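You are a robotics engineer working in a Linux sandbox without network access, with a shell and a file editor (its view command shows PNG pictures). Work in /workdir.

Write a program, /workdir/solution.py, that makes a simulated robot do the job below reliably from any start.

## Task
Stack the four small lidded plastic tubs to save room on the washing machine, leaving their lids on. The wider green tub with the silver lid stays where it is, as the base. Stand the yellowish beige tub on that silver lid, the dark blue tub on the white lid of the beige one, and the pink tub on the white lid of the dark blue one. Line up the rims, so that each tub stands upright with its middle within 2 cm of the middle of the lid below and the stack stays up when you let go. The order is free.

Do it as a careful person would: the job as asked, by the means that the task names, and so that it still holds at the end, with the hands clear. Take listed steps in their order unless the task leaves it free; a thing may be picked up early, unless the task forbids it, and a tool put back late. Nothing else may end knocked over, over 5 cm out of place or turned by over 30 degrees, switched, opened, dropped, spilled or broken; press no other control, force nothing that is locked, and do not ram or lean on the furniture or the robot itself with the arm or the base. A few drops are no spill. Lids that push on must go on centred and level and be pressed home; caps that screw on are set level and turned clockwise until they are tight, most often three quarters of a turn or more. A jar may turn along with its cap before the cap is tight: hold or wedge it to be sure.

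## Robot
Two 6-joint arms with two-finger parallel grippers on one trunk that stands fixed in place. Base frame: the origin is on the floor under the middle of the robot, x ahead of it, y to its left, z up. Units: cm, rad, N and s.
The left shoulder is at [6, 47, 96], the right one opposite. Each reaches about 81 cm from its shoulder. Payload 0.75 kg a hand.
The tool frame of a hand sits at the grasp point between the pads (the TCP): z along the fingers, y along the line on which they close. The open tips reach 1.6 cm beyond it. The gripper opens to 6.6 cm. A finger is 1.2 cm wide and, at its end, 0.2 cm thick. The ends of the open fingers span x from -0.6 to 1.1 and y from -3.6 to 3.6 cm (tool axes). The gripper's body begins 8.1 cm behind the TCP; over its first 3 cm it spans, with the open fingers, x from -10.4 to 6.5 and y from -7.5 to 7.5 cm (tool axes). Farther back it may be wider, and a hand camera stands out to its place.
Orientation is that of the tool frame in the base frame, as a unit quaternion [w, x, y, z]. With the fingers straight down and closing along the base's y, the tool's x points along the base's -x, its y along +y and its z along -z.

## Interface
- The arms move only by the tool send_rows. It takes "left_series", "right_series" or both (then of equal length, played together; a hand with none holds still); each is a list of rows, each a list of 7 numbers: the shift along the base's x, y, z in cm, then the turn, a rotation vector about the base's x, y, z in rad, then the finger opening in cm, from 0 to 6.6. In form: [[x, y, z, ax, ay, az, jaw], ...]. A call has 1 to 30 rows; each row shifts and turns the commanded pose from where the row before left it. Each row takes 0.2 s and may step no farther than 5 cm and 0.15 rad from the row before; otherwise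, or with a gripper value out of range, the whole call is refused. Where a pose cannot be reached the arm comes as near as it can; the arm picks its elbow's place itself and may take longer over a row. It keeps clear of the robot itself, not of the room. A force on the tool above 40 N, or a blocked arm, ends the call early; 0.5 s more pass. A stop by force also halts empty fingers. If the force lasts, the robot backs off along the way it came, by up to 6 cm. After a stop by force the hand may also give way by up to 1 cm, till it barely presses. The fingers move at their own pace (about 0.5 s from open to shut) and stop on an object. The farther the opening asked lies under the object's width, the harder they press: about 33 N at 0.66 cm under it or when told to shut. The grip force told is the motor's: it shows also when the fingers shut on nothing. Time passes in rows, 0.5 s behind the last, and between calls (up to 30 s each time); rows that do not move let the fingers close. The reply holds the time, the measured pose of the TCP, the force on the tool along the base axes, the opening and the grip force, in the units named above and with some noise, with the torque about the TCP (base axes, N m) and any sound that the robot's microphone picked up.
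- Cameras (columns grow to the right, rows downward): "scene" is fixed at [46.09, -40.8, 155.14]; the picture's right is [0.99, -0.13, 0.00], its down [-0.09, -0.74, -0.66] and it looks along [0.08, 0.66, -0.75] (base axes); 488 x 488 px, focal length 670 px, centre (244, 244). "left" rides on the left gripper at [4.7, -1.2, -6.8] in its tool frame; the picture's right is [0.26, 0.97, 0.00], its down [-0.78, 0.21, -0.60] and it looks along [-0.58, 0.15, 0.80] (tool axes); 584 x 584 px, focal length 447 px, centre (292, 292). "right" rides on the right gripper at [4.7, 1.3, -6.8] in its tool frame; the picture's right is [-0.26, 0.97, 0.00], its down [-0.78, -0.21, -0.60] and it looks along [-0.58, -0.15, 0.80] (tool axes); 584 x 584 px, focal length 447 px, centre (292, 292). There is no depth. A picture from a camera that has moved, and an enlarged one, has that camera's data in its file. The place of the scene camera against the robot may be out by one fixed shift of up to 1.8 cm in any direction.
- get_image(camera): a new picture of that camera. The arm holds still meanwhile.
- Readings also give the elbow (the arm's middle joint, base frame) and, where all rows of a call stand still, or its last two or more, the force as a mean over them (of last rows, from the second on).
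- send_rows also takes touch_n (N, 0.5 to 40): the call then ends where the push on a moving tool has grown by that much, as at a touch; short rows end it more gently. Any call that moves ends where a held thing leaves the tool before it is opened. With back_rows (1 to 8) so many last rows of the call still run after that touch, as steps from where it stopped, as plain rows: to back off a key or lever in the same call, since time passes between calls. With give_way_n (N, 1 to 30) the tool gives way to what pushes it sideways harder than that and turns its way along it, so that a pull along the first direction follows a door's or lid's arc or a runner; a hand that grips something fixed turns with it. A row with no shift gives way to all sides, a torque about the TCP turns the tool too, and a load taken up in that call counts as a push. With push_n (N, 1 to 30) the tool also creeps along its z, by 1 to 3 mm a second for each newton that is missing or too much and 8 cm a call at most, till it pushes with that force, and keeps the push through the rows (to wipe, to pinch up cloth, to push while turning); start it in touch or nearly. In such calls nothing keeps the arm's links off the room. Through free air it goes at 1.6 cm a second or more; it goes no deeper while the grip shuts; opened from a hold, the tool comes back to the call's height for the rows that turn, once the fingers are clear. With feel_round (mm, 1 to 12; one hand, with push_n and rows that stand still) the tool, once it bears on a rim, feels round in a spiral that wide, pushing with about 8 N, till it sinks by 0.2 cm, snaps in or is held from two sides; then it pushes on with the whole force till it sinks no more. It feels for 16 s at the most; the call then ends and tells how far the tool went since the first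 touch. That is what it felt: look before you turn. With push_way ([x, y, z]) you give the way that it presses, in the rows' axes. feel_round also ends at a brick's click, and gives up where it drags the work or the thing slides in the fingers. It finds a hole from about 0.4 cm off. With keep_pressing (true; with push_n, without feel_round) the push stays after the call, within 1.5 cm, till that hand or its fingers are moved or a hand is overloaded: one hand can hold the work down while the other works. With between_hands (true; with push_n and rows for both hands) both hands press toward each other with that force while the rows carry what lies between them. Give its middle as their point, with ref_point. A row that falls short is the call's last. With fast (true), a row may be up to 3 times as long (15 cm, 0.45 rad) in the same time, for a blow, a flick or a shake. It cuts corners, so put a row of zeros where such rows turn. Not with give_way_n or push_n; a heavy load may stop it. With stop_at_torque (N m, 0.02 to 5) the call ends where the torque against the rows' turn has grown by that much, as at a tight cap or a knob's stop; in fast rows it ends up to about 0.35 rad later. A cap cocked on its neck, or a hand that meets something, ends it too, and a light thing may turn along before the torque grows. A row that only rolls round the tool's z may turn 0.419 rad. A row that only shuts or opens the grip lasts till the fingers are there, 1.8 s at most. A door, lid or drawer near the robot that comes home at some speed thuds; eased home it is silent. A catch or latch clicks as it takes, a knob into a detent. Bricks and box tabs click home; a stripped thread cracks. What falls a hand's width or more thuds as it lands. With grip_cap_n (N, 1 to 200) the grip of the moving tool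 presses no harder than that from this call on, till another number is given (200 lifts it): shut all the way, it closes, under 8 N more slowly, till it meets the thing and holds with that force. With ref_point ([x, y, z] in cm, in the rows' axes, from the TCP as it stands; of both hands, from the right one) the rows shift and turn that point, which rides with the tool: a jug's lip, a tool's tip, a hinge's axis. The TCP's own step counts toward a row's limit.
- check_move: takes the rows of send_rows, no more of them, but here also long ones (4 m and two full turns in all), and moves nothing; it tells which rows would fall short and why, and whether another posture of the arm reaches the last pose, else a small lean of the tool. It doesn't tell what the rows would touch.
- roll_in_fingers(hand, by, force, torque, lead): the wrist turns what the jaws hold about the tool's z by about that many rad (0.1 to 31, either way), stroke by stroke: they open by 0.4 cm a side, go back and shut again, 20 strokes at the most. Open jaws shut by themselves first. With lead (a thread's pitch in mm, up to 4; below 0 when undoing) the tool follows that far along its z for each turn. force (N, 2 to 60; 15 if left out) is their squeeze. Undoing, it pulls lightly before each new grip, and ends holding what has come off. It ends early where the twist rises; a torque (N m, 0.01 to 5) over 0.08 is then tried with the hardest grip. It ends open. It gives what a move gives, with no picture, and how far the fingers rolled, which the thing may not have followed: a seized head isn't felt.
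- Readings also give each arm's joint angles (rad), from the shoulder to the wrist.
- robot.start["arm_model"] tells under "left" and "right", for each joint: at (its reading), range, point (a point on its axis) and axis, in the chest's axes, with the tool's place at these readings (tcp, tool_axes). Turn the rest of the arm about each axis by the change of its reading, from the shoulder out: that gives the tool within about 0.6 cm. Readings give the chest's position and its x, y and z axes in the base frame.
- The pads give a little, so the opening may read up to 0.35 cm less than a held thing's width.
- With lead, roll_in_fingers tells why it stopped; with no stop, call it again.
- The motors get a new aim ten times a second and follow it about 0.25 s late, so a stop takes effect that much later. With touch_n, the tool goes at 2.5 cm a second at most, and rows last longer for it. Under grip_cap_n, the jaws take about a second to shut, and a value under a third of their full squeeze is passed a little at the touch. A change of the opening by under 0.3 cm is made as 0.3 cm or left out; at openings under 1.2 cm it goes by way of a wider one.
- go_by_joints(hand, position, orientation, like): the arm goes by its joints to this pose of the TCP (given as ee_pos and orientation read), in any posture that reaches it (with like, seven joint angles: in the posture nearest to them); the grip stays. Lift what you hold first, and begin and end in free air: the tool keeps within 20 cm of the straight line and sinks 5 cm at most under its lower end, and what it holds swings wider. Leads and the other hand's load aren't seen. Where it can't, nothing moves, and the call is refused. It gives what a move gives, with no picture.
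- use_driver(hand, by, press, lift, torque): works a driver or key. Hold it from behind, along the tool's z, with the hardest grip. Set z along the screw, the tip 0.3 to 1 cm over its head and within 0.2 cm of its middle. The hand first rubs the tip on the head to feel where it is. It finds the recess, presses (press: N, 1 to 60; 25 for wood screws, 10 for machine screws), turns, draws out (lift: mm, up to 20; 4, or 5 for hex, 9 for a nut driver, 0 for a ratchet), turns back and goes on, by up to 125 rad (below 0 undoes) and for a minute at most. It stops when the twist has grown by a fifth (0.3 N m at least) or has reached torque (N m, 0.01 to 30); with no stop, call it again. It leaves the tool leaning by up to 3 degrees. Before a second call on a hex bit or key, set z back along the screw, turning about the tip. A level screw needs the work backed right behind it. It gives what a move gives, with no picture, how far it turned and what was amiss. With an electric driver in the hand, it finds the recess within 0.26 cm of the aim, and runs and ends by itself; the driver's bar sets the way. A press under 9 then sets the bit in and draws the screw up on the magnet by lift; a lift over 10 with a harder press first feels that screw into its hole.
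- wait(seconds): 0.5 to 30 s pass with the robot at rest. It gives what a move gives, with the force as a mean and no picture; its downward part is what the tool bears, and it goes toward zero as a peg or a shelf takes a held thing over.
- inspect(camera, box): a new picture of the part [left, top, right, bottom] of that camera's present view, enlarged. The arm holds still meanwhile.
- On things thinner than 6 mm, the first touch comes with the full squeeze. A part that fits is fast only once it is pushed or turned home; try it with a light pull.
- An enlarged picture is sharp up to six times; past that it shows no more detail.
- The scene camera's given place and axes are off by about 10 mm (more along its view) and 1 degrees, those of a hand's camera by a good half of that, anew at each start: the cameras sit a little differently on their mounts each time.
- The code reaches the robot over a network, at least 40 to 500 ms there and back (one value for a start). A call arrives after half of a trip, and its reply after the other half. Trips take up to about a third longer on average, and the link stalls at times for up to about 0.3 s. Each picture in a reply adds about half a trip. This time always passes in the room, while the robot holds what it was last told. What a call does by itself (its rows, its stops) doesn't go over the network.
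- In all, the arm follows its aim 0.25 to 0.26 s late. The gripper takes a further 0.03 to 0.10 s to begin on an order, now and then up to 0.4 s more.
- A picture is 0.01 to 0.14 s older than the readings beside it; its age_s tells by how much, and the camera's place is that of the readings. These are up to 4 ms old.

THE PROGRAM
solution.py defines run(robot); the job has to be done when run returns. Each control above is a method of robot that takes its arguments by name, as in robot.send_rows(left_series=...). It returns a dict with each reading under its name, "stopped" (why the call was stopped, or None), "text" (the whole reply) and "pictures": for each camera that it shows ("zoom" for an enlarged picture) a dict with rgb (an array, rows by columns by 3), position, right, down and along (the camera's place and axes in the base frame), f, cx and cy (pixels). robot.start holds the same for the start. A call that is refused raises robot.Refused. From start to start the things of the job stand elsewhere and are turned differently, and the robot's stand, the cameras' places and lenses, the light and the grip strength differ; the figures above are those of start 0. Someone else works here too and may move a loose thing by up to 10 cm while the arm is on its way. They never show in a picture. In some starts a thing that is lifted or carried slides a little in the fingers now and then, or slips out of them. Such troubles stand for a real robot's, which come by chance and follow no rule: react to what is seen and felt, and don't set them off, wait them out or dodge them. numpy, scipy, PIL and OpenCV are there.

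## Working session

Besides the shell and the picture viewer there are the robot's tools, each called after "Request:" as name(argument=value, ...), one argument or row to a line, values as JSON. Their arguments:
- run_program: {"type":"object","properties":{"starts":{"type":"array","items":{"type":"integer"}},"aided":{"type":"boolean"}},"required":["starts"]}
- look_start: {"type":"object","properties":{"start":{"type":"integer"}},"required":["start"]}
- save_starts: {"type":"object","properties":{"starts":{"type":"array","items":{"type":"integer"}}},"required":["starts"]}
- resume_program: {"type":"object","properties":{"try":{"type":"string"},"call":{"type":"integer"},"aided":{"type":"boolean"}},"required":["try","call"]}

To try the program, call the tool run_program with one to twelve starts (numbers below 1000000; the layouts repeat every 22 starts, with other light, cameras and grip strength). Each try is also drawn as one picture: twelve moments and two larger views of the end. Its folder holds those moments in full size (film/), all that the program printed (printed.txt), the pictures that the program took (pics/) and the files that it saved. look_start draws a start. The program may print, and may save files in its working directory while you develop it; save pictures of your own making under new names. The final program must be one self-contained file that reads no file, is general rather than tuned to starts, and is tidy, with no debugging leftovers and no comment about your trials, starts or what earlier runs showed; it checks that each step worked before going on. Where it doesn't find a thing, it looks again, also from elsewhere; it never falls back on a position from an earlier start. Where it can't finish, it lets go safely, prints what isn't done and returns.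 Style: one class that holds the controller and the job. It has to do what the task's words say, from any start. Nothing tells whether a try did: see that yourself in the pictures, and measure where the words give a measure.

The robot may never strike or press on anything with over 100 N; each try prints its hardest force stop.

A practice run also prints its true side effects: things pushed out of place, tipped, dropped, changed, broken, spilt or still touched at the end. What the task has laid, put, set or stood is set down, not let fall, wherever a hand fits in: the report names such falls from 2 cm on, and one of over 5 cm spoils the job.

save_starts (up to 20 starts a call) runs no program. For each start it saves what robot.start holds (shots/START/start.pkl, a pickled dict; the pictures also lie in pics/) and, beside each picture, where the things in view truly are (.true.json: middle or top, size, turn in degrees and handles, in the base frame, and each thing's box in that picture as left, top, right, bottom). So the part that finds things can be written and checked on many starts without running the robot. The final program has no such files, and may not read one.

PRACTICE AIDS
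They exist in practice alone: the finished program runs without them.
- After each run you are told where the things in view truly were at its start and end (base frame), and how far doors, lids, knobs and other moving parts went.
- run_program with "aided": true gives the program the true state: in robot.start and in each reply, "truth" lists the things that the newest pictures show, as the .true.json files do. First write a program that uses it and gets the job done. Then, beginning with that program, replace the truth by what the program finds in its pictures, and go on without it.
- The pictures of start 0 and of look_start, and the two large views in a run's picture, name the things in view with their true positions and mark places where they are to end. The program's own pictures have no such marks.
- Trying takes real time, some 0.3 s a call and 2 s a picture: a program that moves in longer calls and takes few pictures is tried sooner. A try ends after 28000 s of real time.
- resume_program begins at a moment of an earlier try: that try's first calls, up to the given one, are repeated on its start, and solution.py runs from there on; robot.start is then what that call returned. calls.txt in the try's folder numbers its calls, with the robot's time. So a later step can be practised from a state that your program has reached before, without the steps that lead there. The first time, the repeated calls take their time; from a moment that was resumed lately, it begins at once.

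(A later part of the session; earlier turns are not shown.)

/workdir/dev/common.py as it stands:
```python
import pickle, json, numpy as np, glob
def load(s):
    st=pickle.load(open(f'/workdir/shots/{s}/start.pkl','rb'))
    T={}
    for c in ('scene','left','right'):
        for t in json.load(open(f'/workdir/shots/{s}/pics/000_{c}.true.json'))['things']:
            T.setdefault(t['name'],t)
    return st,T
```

View /workdir/dev/sheet0.png

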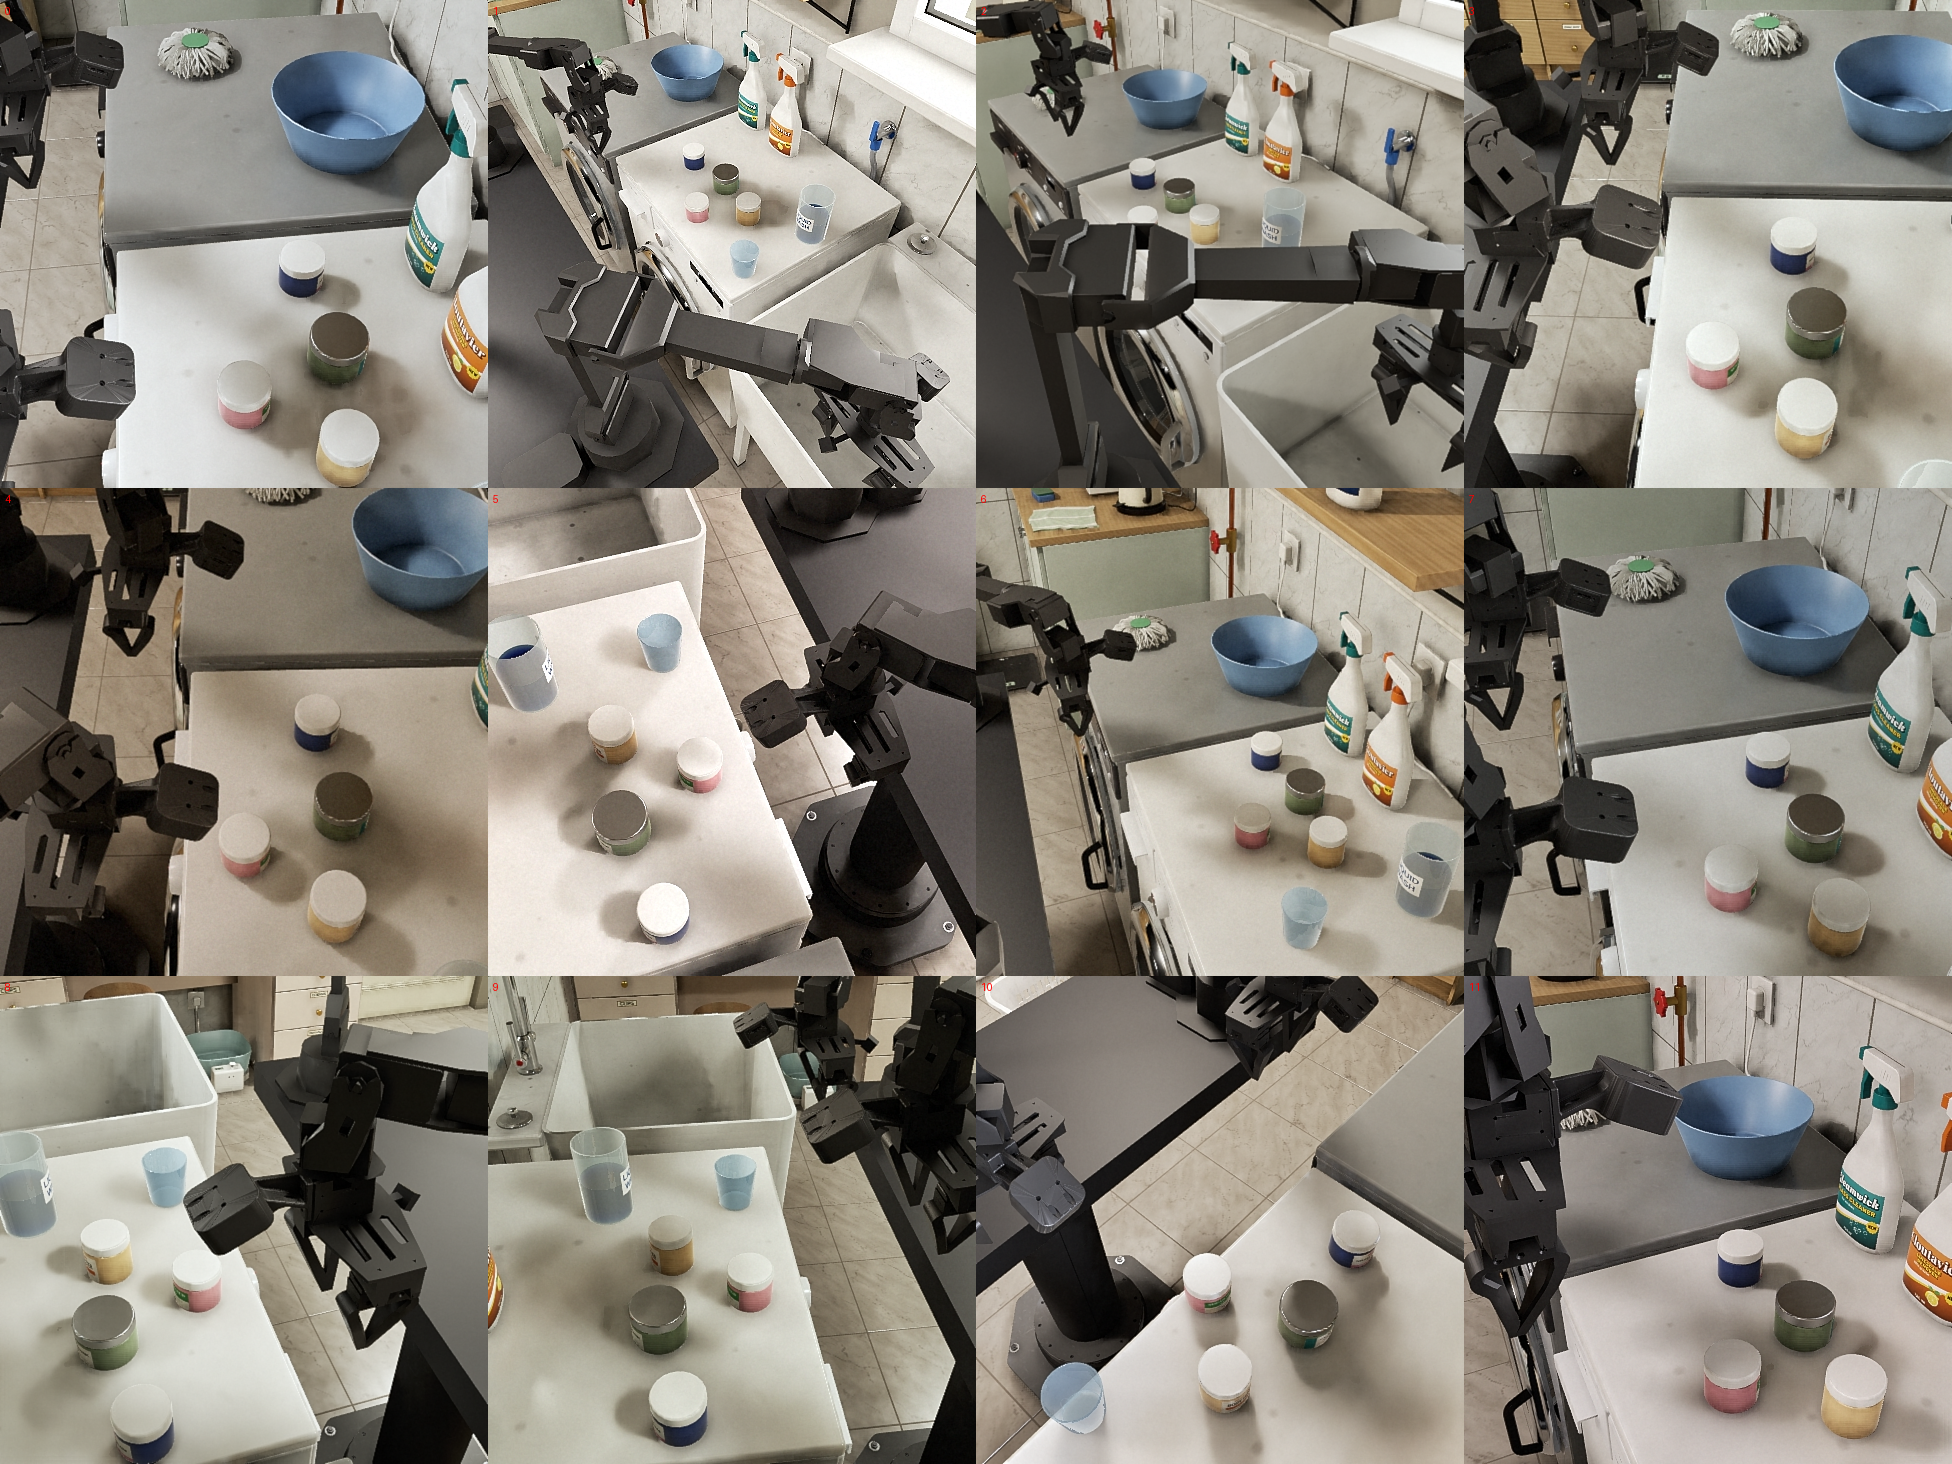

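View /workdir/dev/sheet1.png

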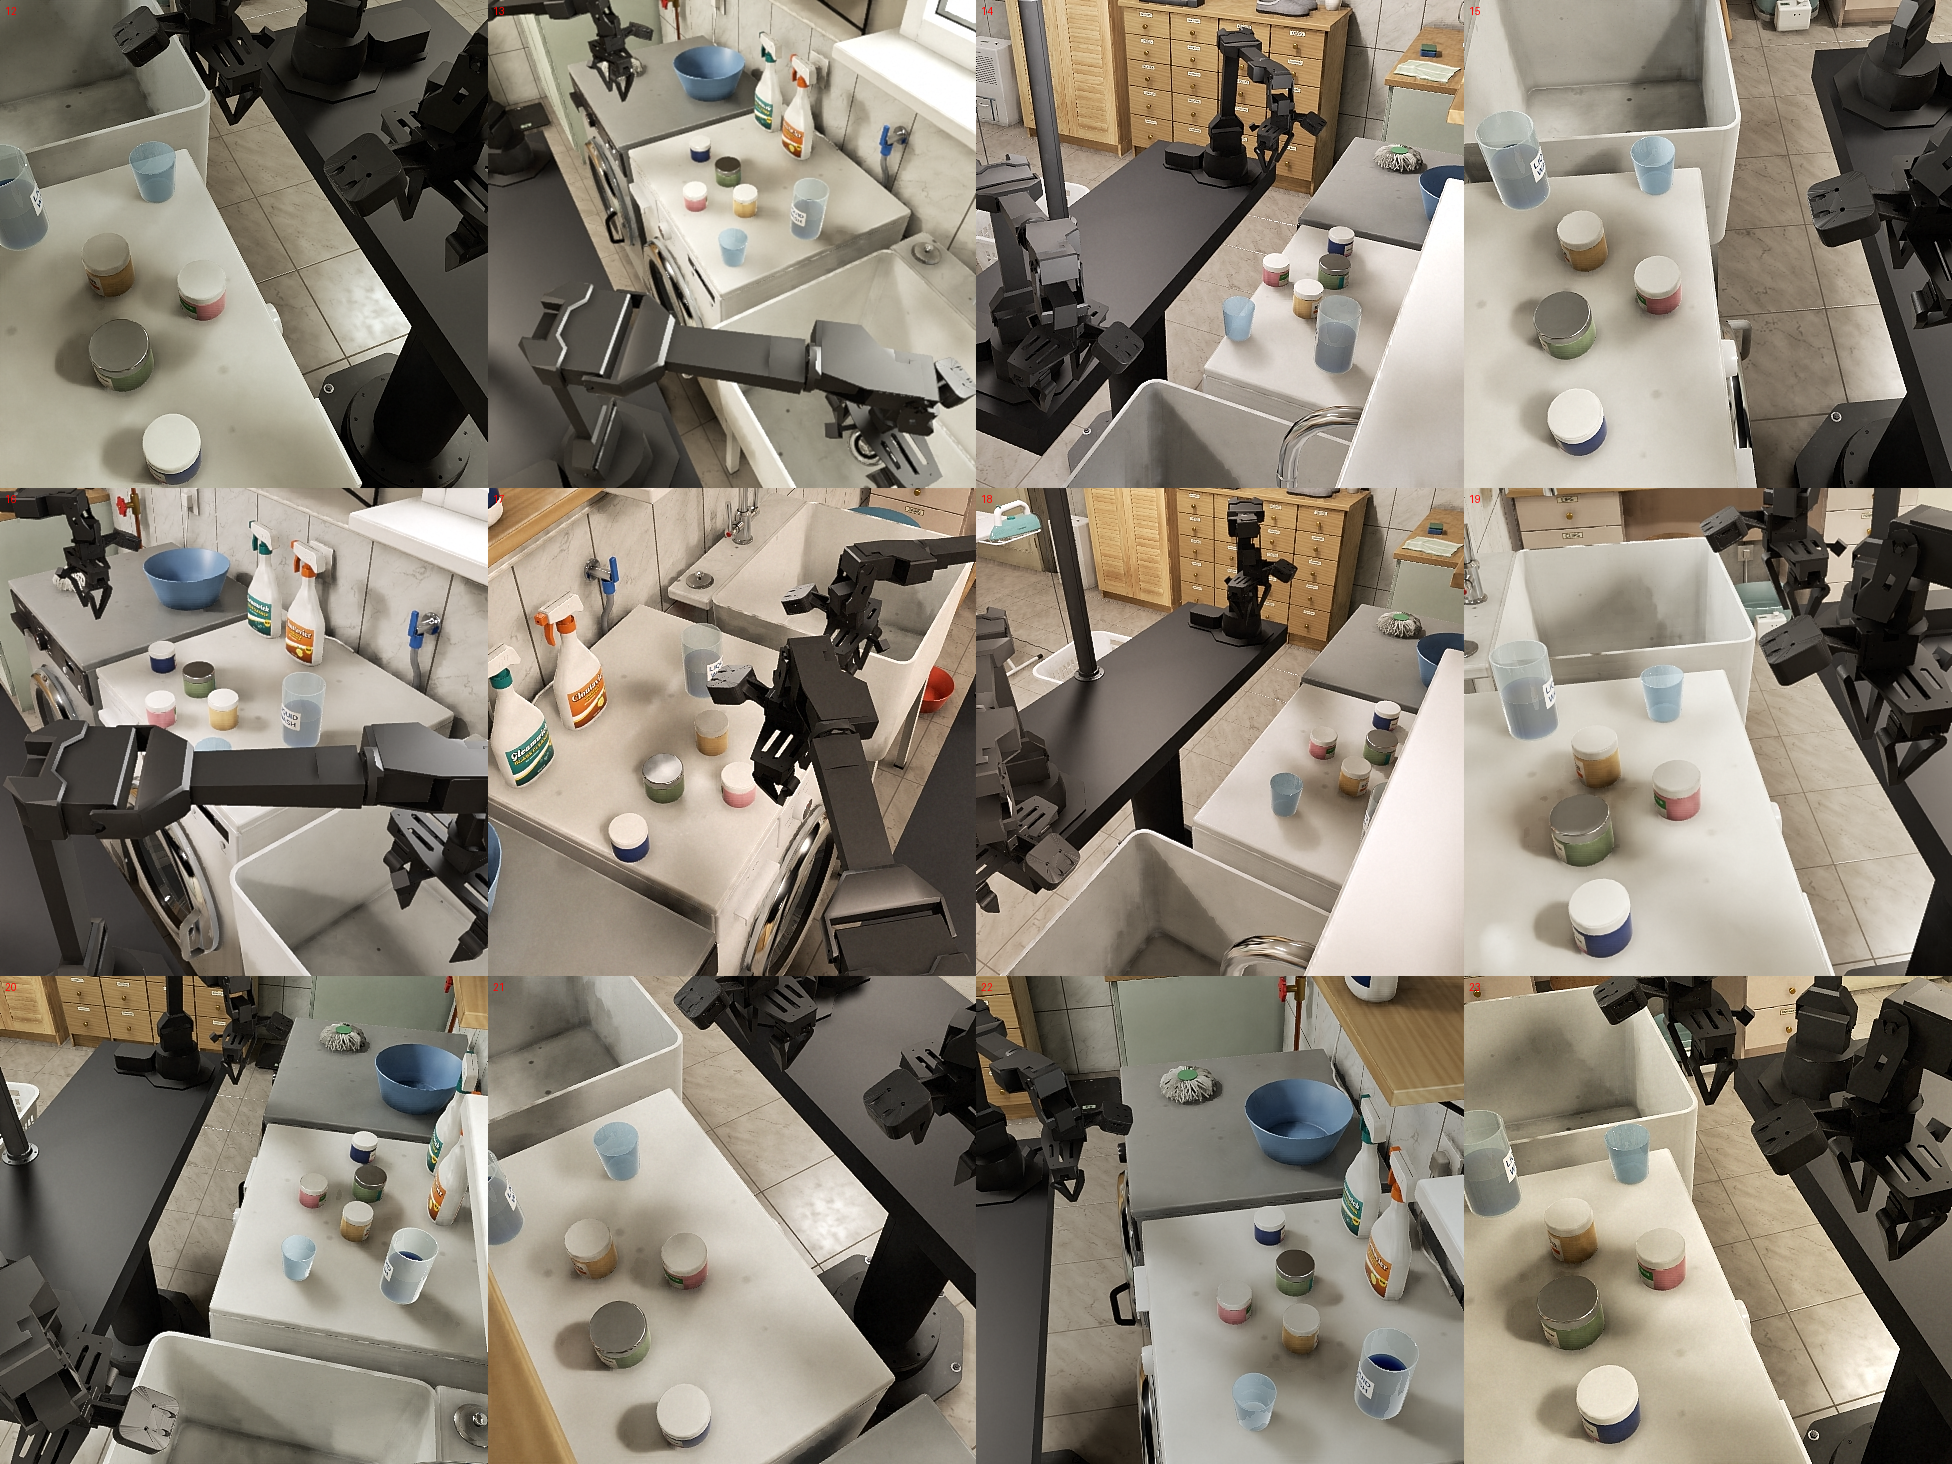

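```bash
cd /workdir; python3 - <<'EOF'
import sys; sys.path.insert(0,'dev')
from common import *
from PIL import Image, ImageDraw
im=Image.new('RGB',(488*4,488*3))
for i in range(12):
    s=i
    st,T=load(s)
    p=Image.fromarray(st['pictures']['left']['rgb']).resize((488,488)); ImageDraw.Draw(p).text((5,5),str(s),fill=(255,0,0))
    im.paste(p,(488*(i%4),488*(i//4)))
im.save(f'dev/sheetL.png')
for s in range(40):
    st,T=load(s)
    g=np.array(T['clay mask jar']['centre'])
    print(s, st['left_ee_pos'], st['right_ee_pos'], st['left_orientation'], st['right_orientation'], st['pictures']['left']['f'], st['pictures']['left']['rgb'].shape, st['pictures']['scene']['rgb'].shape, T['clay mask jar']['yaw'],T['body butter jar']['yaw'])
    for n in ('glass cleaner spray','limescale remover spray trigger','hand-wash bowl','tap spout'):
        if n in T: print('     ',n,np.round(np.array(T[n]['centre'])-[g[0],g[1],0],1),T[n].get('size'),T[n].get('foot_top_z'))
EOF
```

```text
0 [30.82, 17.49, 108.64] [31.65, -15.9, 105.1] [-0.003, 0.0, 1.0, 0.005] [-0.003, -0.001, 1.0, -0.005] 446.7 (584, 584, 3) (488, 488, 3) 90.0 90.0
1 [28.25, 6.43, 105.04] [30.35, -74.03, 103.74] [-0.003, 0.001, 1.0, 0.006] [-0.013, 0.001, 1.0, 0.012] 446.7 (584, 584, 3) (488, 488, 3) 90.0 90.0
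2 [31.69, 15.92, 108.09] [35.94, -67.69, 104.39] [-0.004, 0.001, 1.0, 0.004] [-0.017, 0.0, 1.0, 0.011] 446.7 (584, 584, 3) (488, 488, 3) 90.0 90.0
3 [33.33, 11.92, 105.09] [30.77, -17.54, 107.65] [-0.004, 0.001, 1.0, 0.004] [-0.003, -0.001, 1.0, -0.003] 446.7 (584, 584, 3) (488, 488, 3) 90.0 90.0
4 [32.94, 13.0, 105.05] [31.53, -16.17, 105.12] [-0.004, 0.0, 1.0, 0.005] [-0.003, 0.0, 1.0, -0.004] 446.7 (584, 584, 3) (488, 488, 3) 90.0 90.0
5 [32.38, 14.41, 105.15] [35.3, -68.7, 106.08] [-0.003, 0.001, 1.0, 0.004] [-0.016, 0.0, 1.0, 0.011] 446.7 (584, 584, 3) (488, 488, 3) 90.0 90.0
6 [28.46, 5.5, 104.93] [29.36, -74.91, 103.92] [-0.003, 0.001, 1.0, 0.007] [-0.012, 0.001, 1.0, 0.014] 446.7 (584, 584, 3) (488, 488, 3) 90.0 90.0
7 [29.81, 19.24, 109.5] [27.78, -8.36, 108.16] [-0.004, 0.0, 1.0, 0.005] [-0.003, -0.002, 1.0, -0.005] 446.7 (584, 584, 3) (488, 488, 3) 90.0 90.0
8 [38.39, 27.08, 107.92] [35.49, -68.33, 103.78] [-0.004, 0.0, 1.0, 0.003] [-0.014, 0.0, 1.0, 0.01] 446.7 (584, 584, 3) (488, 488, 3) 90.0 90.0
      hand-wash bowl [17.6 37.7 90.1] [24.0, 22.8, 10.1] [85.0, 95.1]
9 [31.15, 16.85, 109.39] [33.22, -12.31, 105.1] [-0.004, 0.0, 1.0, 0.004] [-0.003, -0.001, 1.0, -0.005] 446.7 (584, 584, 3) (488, 488, 3) 90.0 90.0
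10 [36.27, 20.83, 105.09] [31.73, -15.72, 105.13] [-0.004, 0.001, 1.0, 0.004] [-0.004, -0.001, 1.0, -0.005] 446.7 (584, 584, 3) (488, 488, 3) 90.0 90.0
11 [27.98, 7.75, 105.03] [29.13, -20.28, 114.56] [-0.003, 0.001, 1.0, 0.005] [-0.004, 0.0, 1.0, -0.005] 446.7 (584, 584, 3) (488, 488, 3) 90.0 90.0
12 [27.52, 9.26, 109.79] [36.22, -20.9, 105.09] [-0.002, 0.0, 1.0, 0.004] [-0.004, -0.001, 1.0, -0.004] 446.7 (584, 584, 3) (488, 488, 3) 90.0 90.0
13 [35.94, 25.85, 109.21] [35.92, -67.69, 104.04] [-0.004, 0.0, 1.0, 0.002] [-0.015, 0.0, 1.0, 0.011] 446.7 (584, 584, 3) (488, 488, 3) 90.0 90.0
      tap spout [ 19.5 -68.5 113. ] None None
14 [31.69, 15.86, 105.14] [33.83, -70.67, 109.28] [-0.003, 0.0, 1.0, 0.005] [-0.014, 0.001, 1.0, 0.01] 446.7 (584, 584, 3) (488, 488, 3) 90.0 90.0
      tap spout [ 24.4 -73.  113. ] None None
15 [26.4, 11.98, 108.92] [32.0, -72.43, 103.85] [-0.004, 0.001, 1.0, 0.005] [-0.013, 0.0, 1.0, 0.012] 446.7 (584, 584, 3) (488, 488, 3) 90.0 90.0
16 [36.51, 20.38, 105.18] [35.93, -67.76, 106.06] [-0.004, 0.001, 1.0, 0.003] [-0.015, 0.001, 1.0, 0.009] 446.7 (584, 584, 3) (488, 488, 3) 90.0 90.0
17 [30.75, 17.73, 111.68] [33.54, -11.36, 104.99] [-0.003, 0.0, 1.0, 0.005] [-0.003, -0.001, 1.0, -0.006] 446.7 (584, 584, 3) (488, 488, 3) 90.0 90.0
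18 [26.48, 11.88, 108.94] [33.54, -70.75, 103.8] [-0.003, 0.0, 1.0, 0.005] [-0.015, 0.001, 1.0, 0.013] 446.7 (584, 584, 3) (488, 488, 3) 90.0 90.0
      tap spout [ 11.6 -73.  113. ] None None
19 [32.2, 14.83, 105.07] [32.26, -14.69, 105.11] [-0.004, 0.001, 1.0, 0.005] [-0.003, 0.0, 1.0, -0.005] 446.7 (584, 584, 3) (488, 488, 3) 90.0 90.0
20 [31.9, 15.4, 105.13] [33.7, -70.93, 109.41] [-0.004, 0.001, 1.0, 0.005] [-0.014, 0.001, 1.0, 0.012] 446.7 (584, 584, 3) (488, 488, 3) 90.0 90.0
      tap spout [ 12. -73. 113.] None None
21 [26.64, 11.54, 107.73] [32.11, -14.99, 105.1] [-0.002, 0.001, 1.0, 0.006] [-0.003, 0.001, 1.0, -0.005] 446.7 (584, 584, 3) (488, 488, 3) 90.0 90.0
22 [26.92, 10.84, 108.16] [33.49, -70.86, 103.96] [-0.002, 0.001, 1.0, 0.004] [-0.015, 0.001, 1.0, 0.011] 446.7 (584, 584, 3) (488, 488, 3) 90.0 90.0
      tap spout [ 12.2 -73.  113. ] None None
23 [27.87, 8.12, 105.05] [36.19, -20.93, 105.16] [-0.003, 0.0, 1.0, 0.005] [-0.004, -0.001, 1.0, -0.003] 446.7 (584, 584, 3) (488, 488, 3) 90.0 90.0
24 [39.64, 25.14, 105.13] [35.95, -67.66, 103.55] [-0.005, 0.001, 1.0, 0.004] [-0.016, 0.0, 1.0, 0.01] 446.7 (584, 584, 3) (488, 488, 3) 90.0 90.0
      glass cleaner spray [27.8 14.  98.5] [11.1, 5.8, 27.0] [85.0, 112.0]
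      limescale remover spray trigger [ 27.8   1.7 107.5] None None
25 [33.82, 10.47, 105.06] [31.76, -72.68, 103.92] [-0.003, 0.0, 1.0, 0.004] [-0.012, 0.0, 1.0, 0.012] 446.7 (584, 584, 3) (488, 488, 3) 90.0 90.0
26 [27.35, 9.57, 109.83] [32.04, -72.37, 103.91] [-0.003, 0.0, 1.0, 0.005] [-0.013, 0.0, 1.0, 0.012] 446.7 (584, 584, 3) (488, 488, 3) 90.0 90.0
27 [30.45, 18.14, 111.01] [35.34, -68.74, 107.02] [-0.002, 0.001, 1.0, 0.003] [-0.016, 0.0, 1.0, 0.011] 446.7 (584, 584, 3) (488, 488, 3) 90.0 90.0
28 [27.76, 8.42, 105.0] [29.48, -75.05, 110.12] [-0.004, 0.001, 1.0, 0.006] [-0.012, 0.001, 1.0, 0.014] 446.7 (584, 584, 3) (488, 488, 3) 90.0 90.0Traceback (most recent call last):
  File "<stdin>", line 13, in <module>
KeyError: 'clay mask jar'
```

View /workdir/dev/sheetL.png

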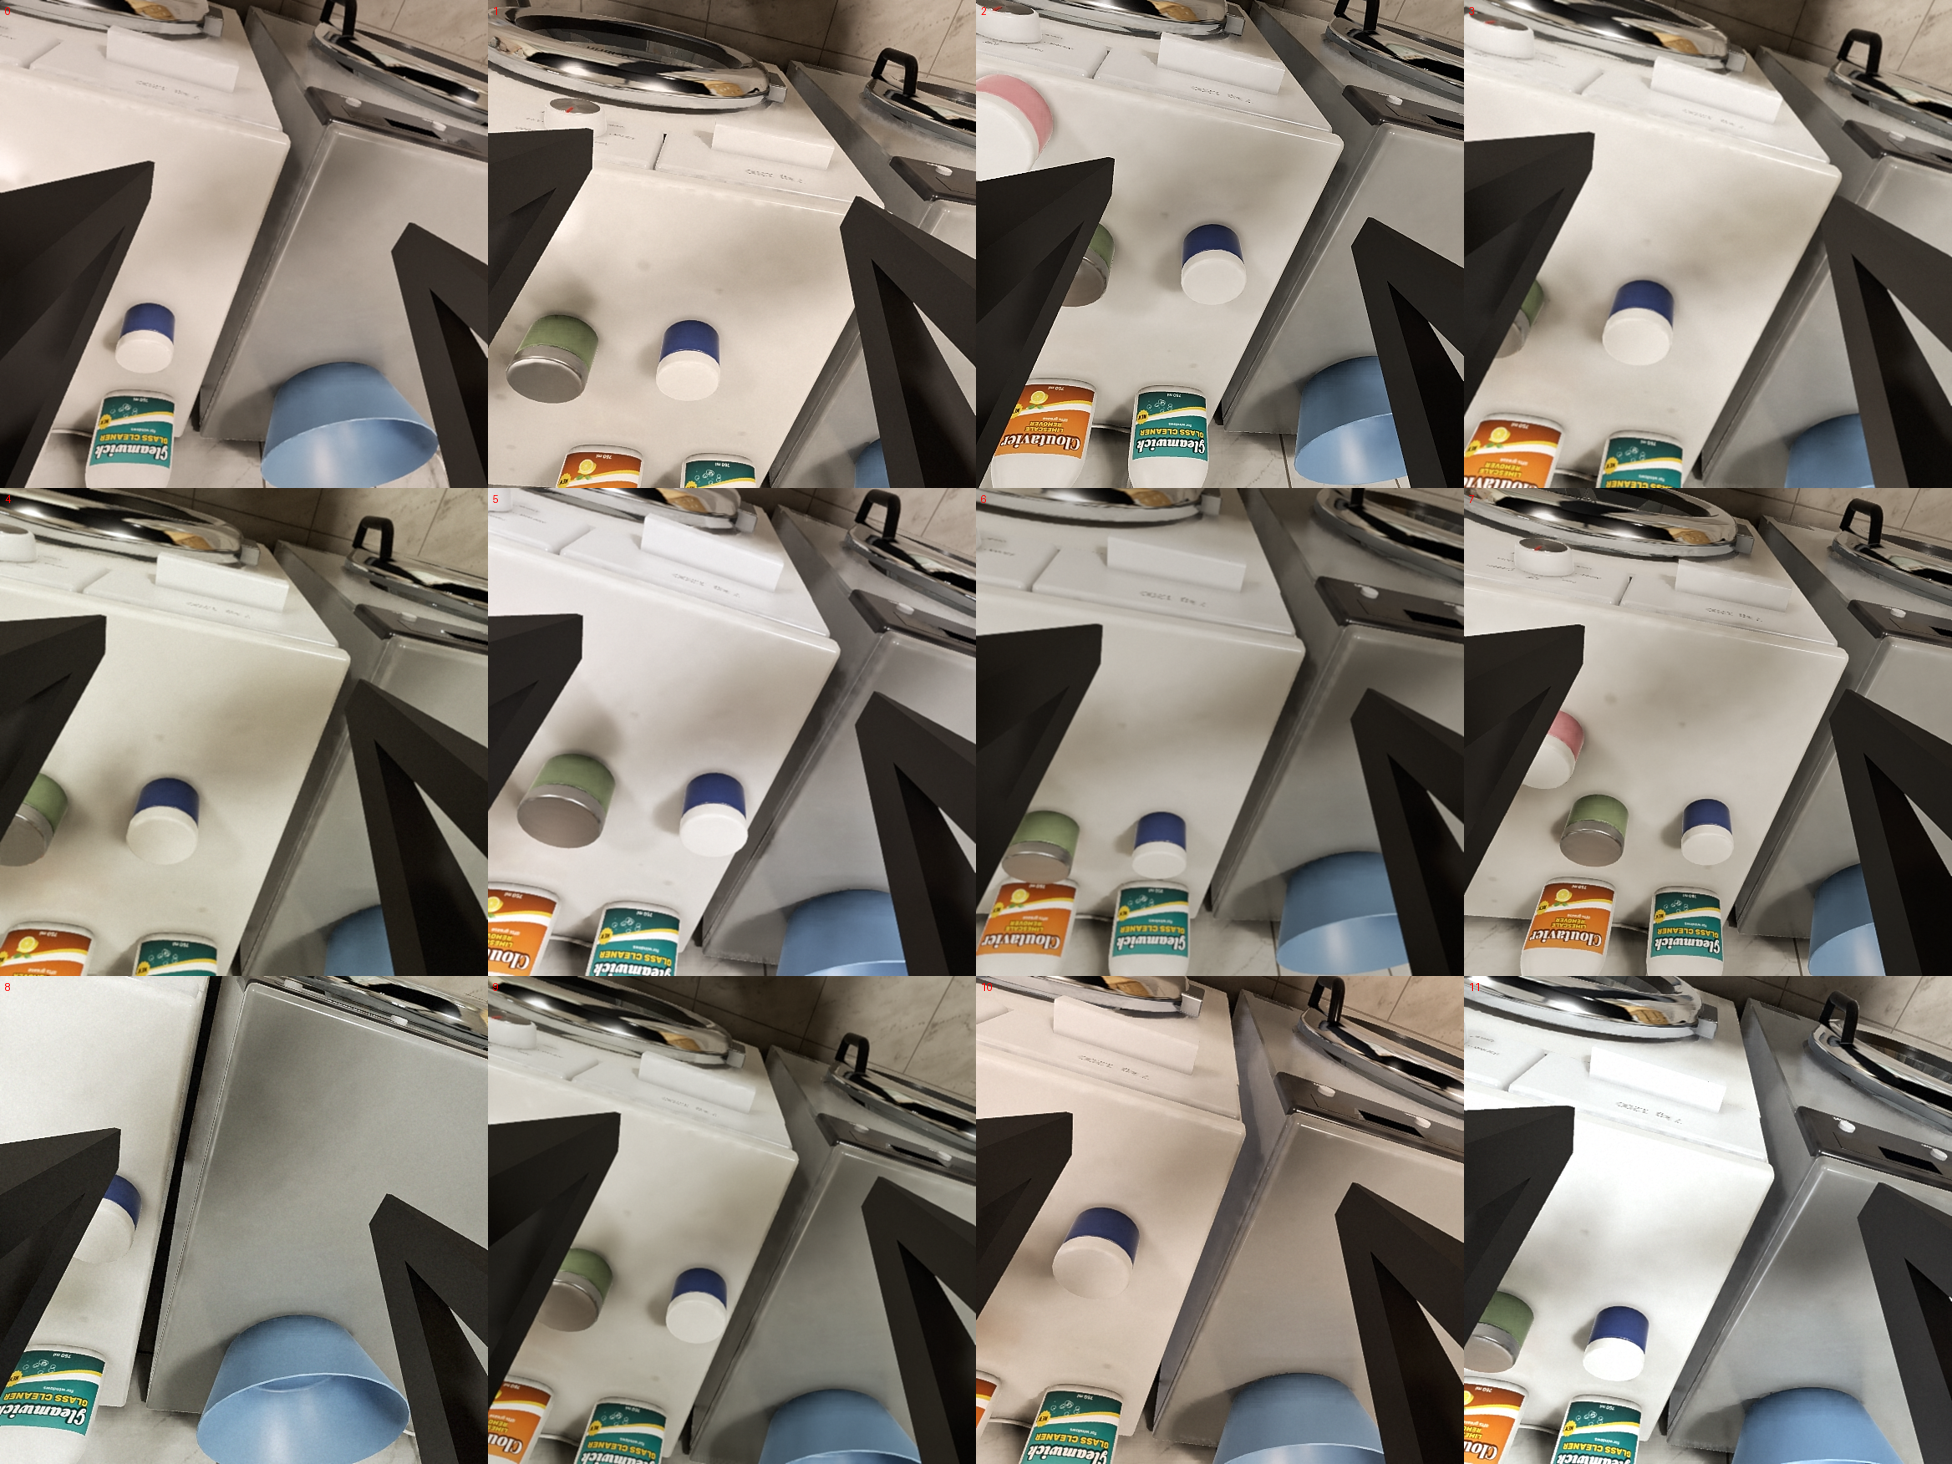

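```bash
cd /workdir; python3 - <<'EOF'
import sys; sys.path.insert(0,'dev')
from common import *
def mint(p,z,sy,lim=59.8):
    d=np.hypot(p[0]-6,p[1]-sy)
    for t in range(0,91):
        r=np.radians(t)
        if np.hypot(d-20*np.sin(r),z+20*np.cos(r)-96)<=lim: return t
    return 99
for s in range(22):
    st,T=load(s)
    g=T['clay mask lid']['centre']; out=f'{s:2d} G {g[0]:.1f},{g[1]:5.1f} '
    for n,zp,zt in (('body butter lid',88.5,95.5),('night cream lid',88,101.5),('sugar scrub lid',88,107)):
        p=T[n]['centre']
        out+=' | '+n[:5]+' '+' '.join(f'{a}:{mint(p,zp+2,sy):2d}/{mint(g,zt,sy):2d}' for a,sy in (('L',47),('R',-47)))
    print(out)
EOF
python3 - <<'EOF'
import sys; sys.path.insert(0,'/workdir/dev')
from common import *
from PIL import Image
a=Image.new('RGB',(1800,900))
for i,(s,box) in enumerate([(8,(170,80,470,380)),(19,(220,0,488,268))]):
    st,T=load(s)
    a.paste(Image.fromarray((255*(st['pictures']['scene']['rgb']/255.)**0.55).astype('uint8')).crop(box).resize((900,900),Image.LANCZOS),(900*i,0))
a.save('/workdir/dev/grip.png')
EOF
```

```text
 0 G 64.3,  3.0  | body  L:99/48 R:27/63 | night L:18/53 R:99/68 | sugar L:27/60 R:19/75
 1 G 57.0, -3.9  | body  L:99/44 R: 0/29 | night L:11/50 R:50/35 | sugar L:29/56 R: 0/41
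 2 G 52.8,  8.0  | body  L:31/13 R:10/45 | night L: 0/19 R:99/50 | sugar L: 0/26 R: 8/57
 3 G 57.0, -1.1  | body  L:69/38 R: 3/34 | night L: 7/44 R:59/40 | sugar L:22/50 R: 0/46
 4 G 57.0, -0.5  | body  L:66/37 R: 4/35 | night L: 6/43 R:61/41 | sugar L:21/49 R: 0/47
 5 G 57.0,  6.8  | body  L:42/24 R:17/52 | night L: 0/30 R:99/57 | sugar L: 5/36 R:13/63
 6 G 65.5, -7.0  | body  L:99/99 R:16/43 | night L:36/99 R:68/49 | sugar L:55/99 R: 3/55
 7 G 63.1, 13.0  | body  L:42/28 R:42/99 | night L: 3/34 R:99/99 | sugar L: 5/40 R:38/99
 8 G 57.0,  7.3  | body  L:41/23 R:18/53 | night L: 0/29 R:99/58 | sugar L: 4/35 R:14/65
 9 G 57.0,  7.2  | body  L:41/23 R:17/53 | night L: 0/29 R:99/58 | sugar L: 4/36 R:14/65
10 G 57.3,  3.0  | body  L:53/31 R:11/43 | night L: 1/37 R:99/49 | sugar L:14/43 R: 5/55
11 G 62.1, -7.0  | body  L:99/68 R: 7/35 | night L:28/74 R:55/40 | sugar L:46/82 R: 0/47
12 G 57.0, -1.6  | body  L:72/39 R: 3/33 | night L: 7/45 R:57/39 | sugar L:23/51 R: 0/45
13 G 57.0,  8.5  | body  L:38/21 R:20/56 | night L: 0/27 R:99/62 | sugar L: 1/34 R:16/68
14 G 52.1,  3.0  | body  L:41/20 R: 0/32 | night L: 0/26 R:60/38 | sugar L: 5/33 R: 0/44
15 G 62.0, -0.7  | body  L:99/50 R:16/46 | night L:17/55 R:99/52 | sugar L:30/61 R: 7/58
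16 G 52.9,  8.0  | body  L:31/13 R:10/45 | night L: 0/19 R:99/51 | sugar L: 0/26 R: 9/57
17 G 57.0,  8.9  | body  L:37/20 R:20/58 | night L: 0/26 R:99/63 | sugar L: 0/33 R:17/70
18 G 64.9,  3.0  | body  L:99/49 R:28/65 | night L:19/55 R:99/70 | sugar L:28/61 R:20/78
19 G 61.6,  3.0  | body  L:68/41 R:20/54 | night L:11/46 R:99/59 | sugar L:21/53 R:13/66
20 G 64.5,  3.0  | body  L:99/48 R:27/63 | night L:18/54 R:99/69 | sugar L:27/60 R:19/76
21 G 64.5,  3.0  | body  L:99/48 R:27/63 | night L:18/54 R:99/69 | sugar L:27/60 R:19/76
```

View /workdir/dev/grip.png

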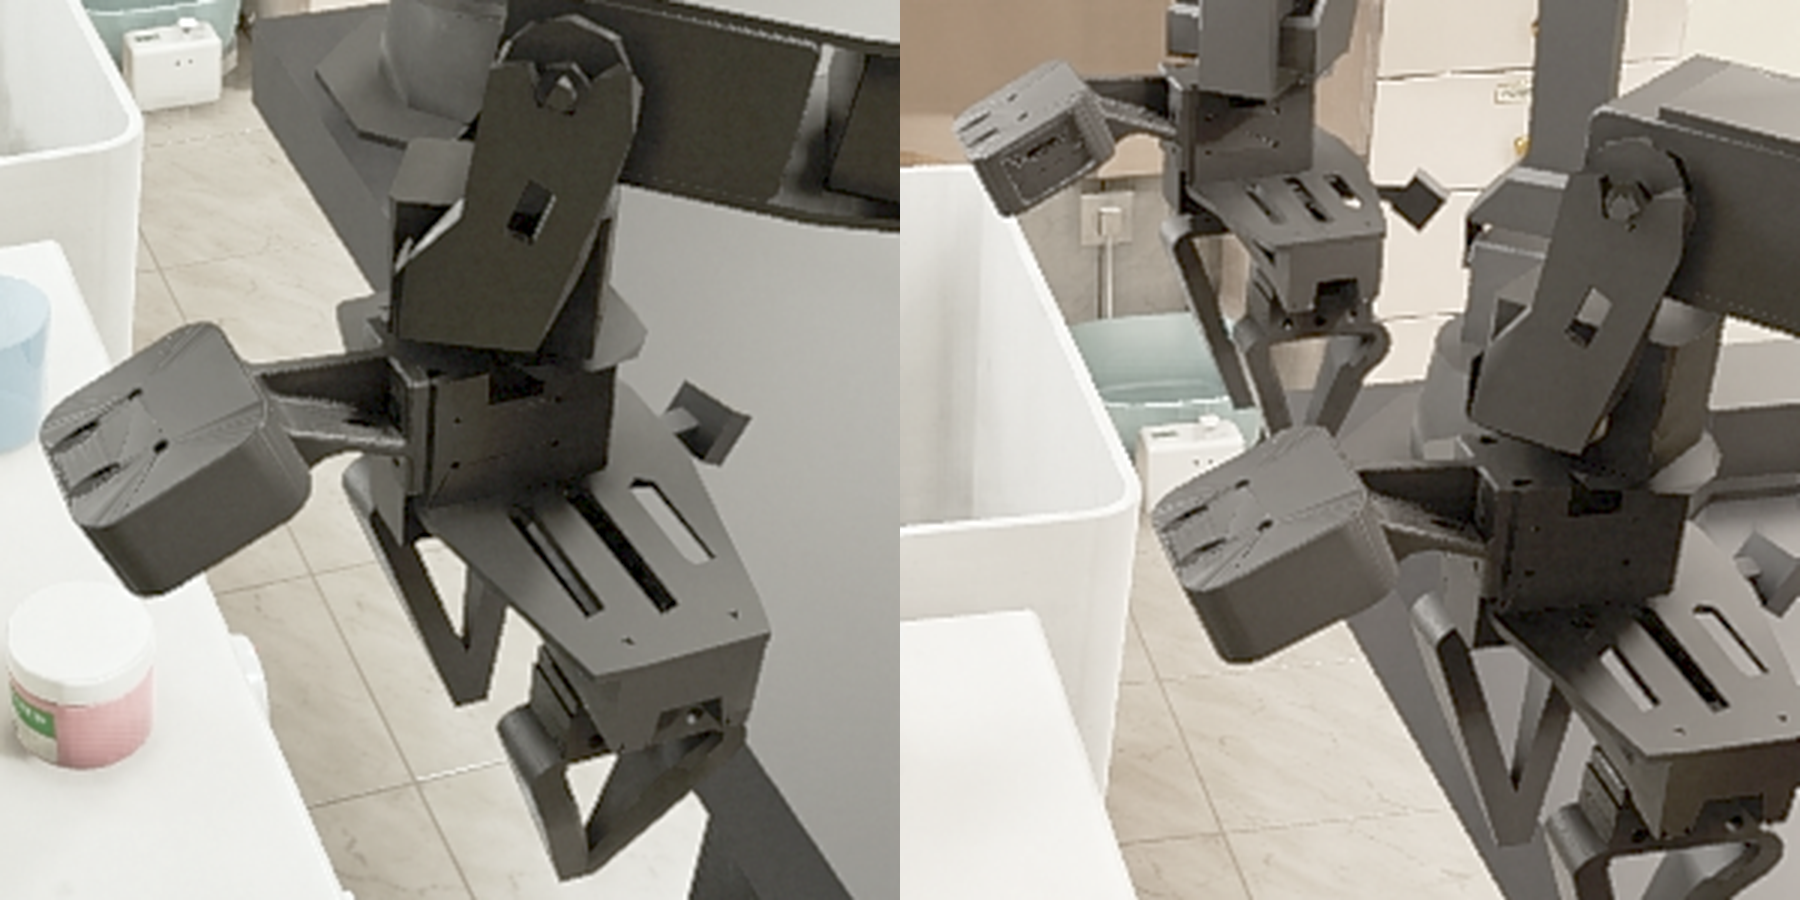

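```bash
cd /workdir; cat > dev/explib.py <<'EOF'
import pickle, time
import numpy as np
from scipy.spatial.transform import Rotation as Rot

def quat_R(q): return Rot.from_quat([q[1],q[2],q[3],q[0]]).as_matrix()
def tool_R(az,tilt):
    z=np.array([np.cos(az)*np.sin(tilt),np.sin(az)*np.sin(tilt),-np.cos(tilt)])
    y=np.array([-np.sin(az),np.cos(az),0.])
    return np.column_stack([np.cross(y,z),y,z])
SH={'left':np.array([6,47,96.]),'right':np.array([6,-47,96.])}
class X:
    def __init__(s,robot):
        s.r=robot; s.last=dict(robot.start); s.log=[('start',{},robot.start)]
        s.cmd={h:(np.array(s.last[h+'_ee_pos']),quat_R(s.last[h+'_orientation'])) for h in SH}
        s.jaw={h:6.6 for h in SH}
    def call(s,name,tag='',**k):
        t=time.time()
        rep=getattr(s.r,name)(**k)
        s.log.append((name+':'+tag,k,rep))
        for a,b in rep.items():
            if a!='pictures': s.last[a]=b
        return rep
    def pose(s,h): return np.array(s.last[h+'_ee_pos']),quat_R(s.last[h+'_orientation'])
    def move(s,h,p,R,jaw=None,step=3.,astep=.12,tag='',hold=0,**k):
        if jaw is not None: s.jaw[h]=jaw
        p0,R0=s.cmd[h]; d=np.array(p)-p0; w=Rot.from_matrix(R@R0.T).as_rotvec()
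        n=max(1,int(np.ceil(np.linalg.norm(d)/step)),int(np.ceil(np.linalg.norm(w)/astep)))
        rows=[[*map(float,d/n),*map(float,w/n),s.jaw[h]]]*n+[[0,0,0,0,0,0,s.jaw[h]]]*hold
        for i in range(0,len(rows),30):
            rep=s.call('send_rows',tag,**{h+'_series':rows[i:i+30]},**k)
        s.cmd[h]=(np.array(p,float),R)
        q,Q=s.pose(h)
        print(tag,h,'t',rep['t'],'cmd',np.round(p,2),'err',np.round(q-p,2),'rot',np.round(np.degrees(Rot.from_matrix(Q@R.T).as_rotvec()),2),'F',rep[h+'_force'],'w',rep[h+'_width'],rep[h+'_gripper_force'],'stop',rep['stopped'],list(rep.get('pictures',{})))
        return rep
    def radial(s,h,p,tilt):
        return tool_R(np.arctan2(p[1]-SH[h][1],p[0]-SH[h][0]),np.radians(tilt))
    def save(s): pickle.dump(s.log,open('log.pkl','wb'))
EOF
cat dev/explib.py > solution.py; cat >> solution.py <<'EOF'
def run(robot):
    x=X(robot)
    try:
        print([k for k in robot.start]); print(dir(robot))
        T={t['name']:np.array(t['centre']) for t in robot.start['truth']} if isinstance(robot.start['truth'],list) else robot.start['truth']
        print(T)
        for h,p in (('left',[45,22,104]),('right',[47,-16,106])):
            p=np.array(p,float)
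            rep=x.move(h,p,x.radial(h,p,20),tag='go')
            print(rep['text'])
            for w in (6.6,5.0,3.5,2.0,0.0,6.6):
                x.move(h,p,x.radial(h,p,20),jaw=w,tag='jaw',hold=2)
                x.call('get_image',f'{h}{w}',camera=h)
        rep=x.call('get_image','scene',camera='scene'); print(rep['text'], list(rep))
        h='left'; p=np.array([48,14,103.])
        x.move(h,p,x.radial(h,p,60),tag='tilt')
        x.call('get_image','tilt',camera=h)
        x.call('get_image','scene',camera='scene')
        rep=x.call('inspect','z',camera='scene',box=[0,50,260,310]); print(rep['text'], {k:(v if k!='rgb' else v.shape) for k,v in rep['pictures']['zoom'].items()})
        R=x.radial(h,p,60)
        lat=R[:,1]
        for d in (.1,.1,.1,.1,.1,.2,.2,-.1,-.1,-.1,-.1,-.2,-.2,-.5,.5):
            p=p+d*lat; x.move(h,p,R,tag=f'lat{d}')
        for d in (-.1,-.1,-.2,-.2,-.5,.1,.1,.2,.2,.5,.5):
            p=p+[0,0,d]; x.move(h,p,R,tag=f'z{d}')
        rep=x.call('wait',seconds=1); print(rep['text'])
        rep=x.call('check_move',left_series=[[30,-20,0,0,0,0,6.6]]); print(rep)
    finally: x.save()
EOF
```

```text
(no output)
```

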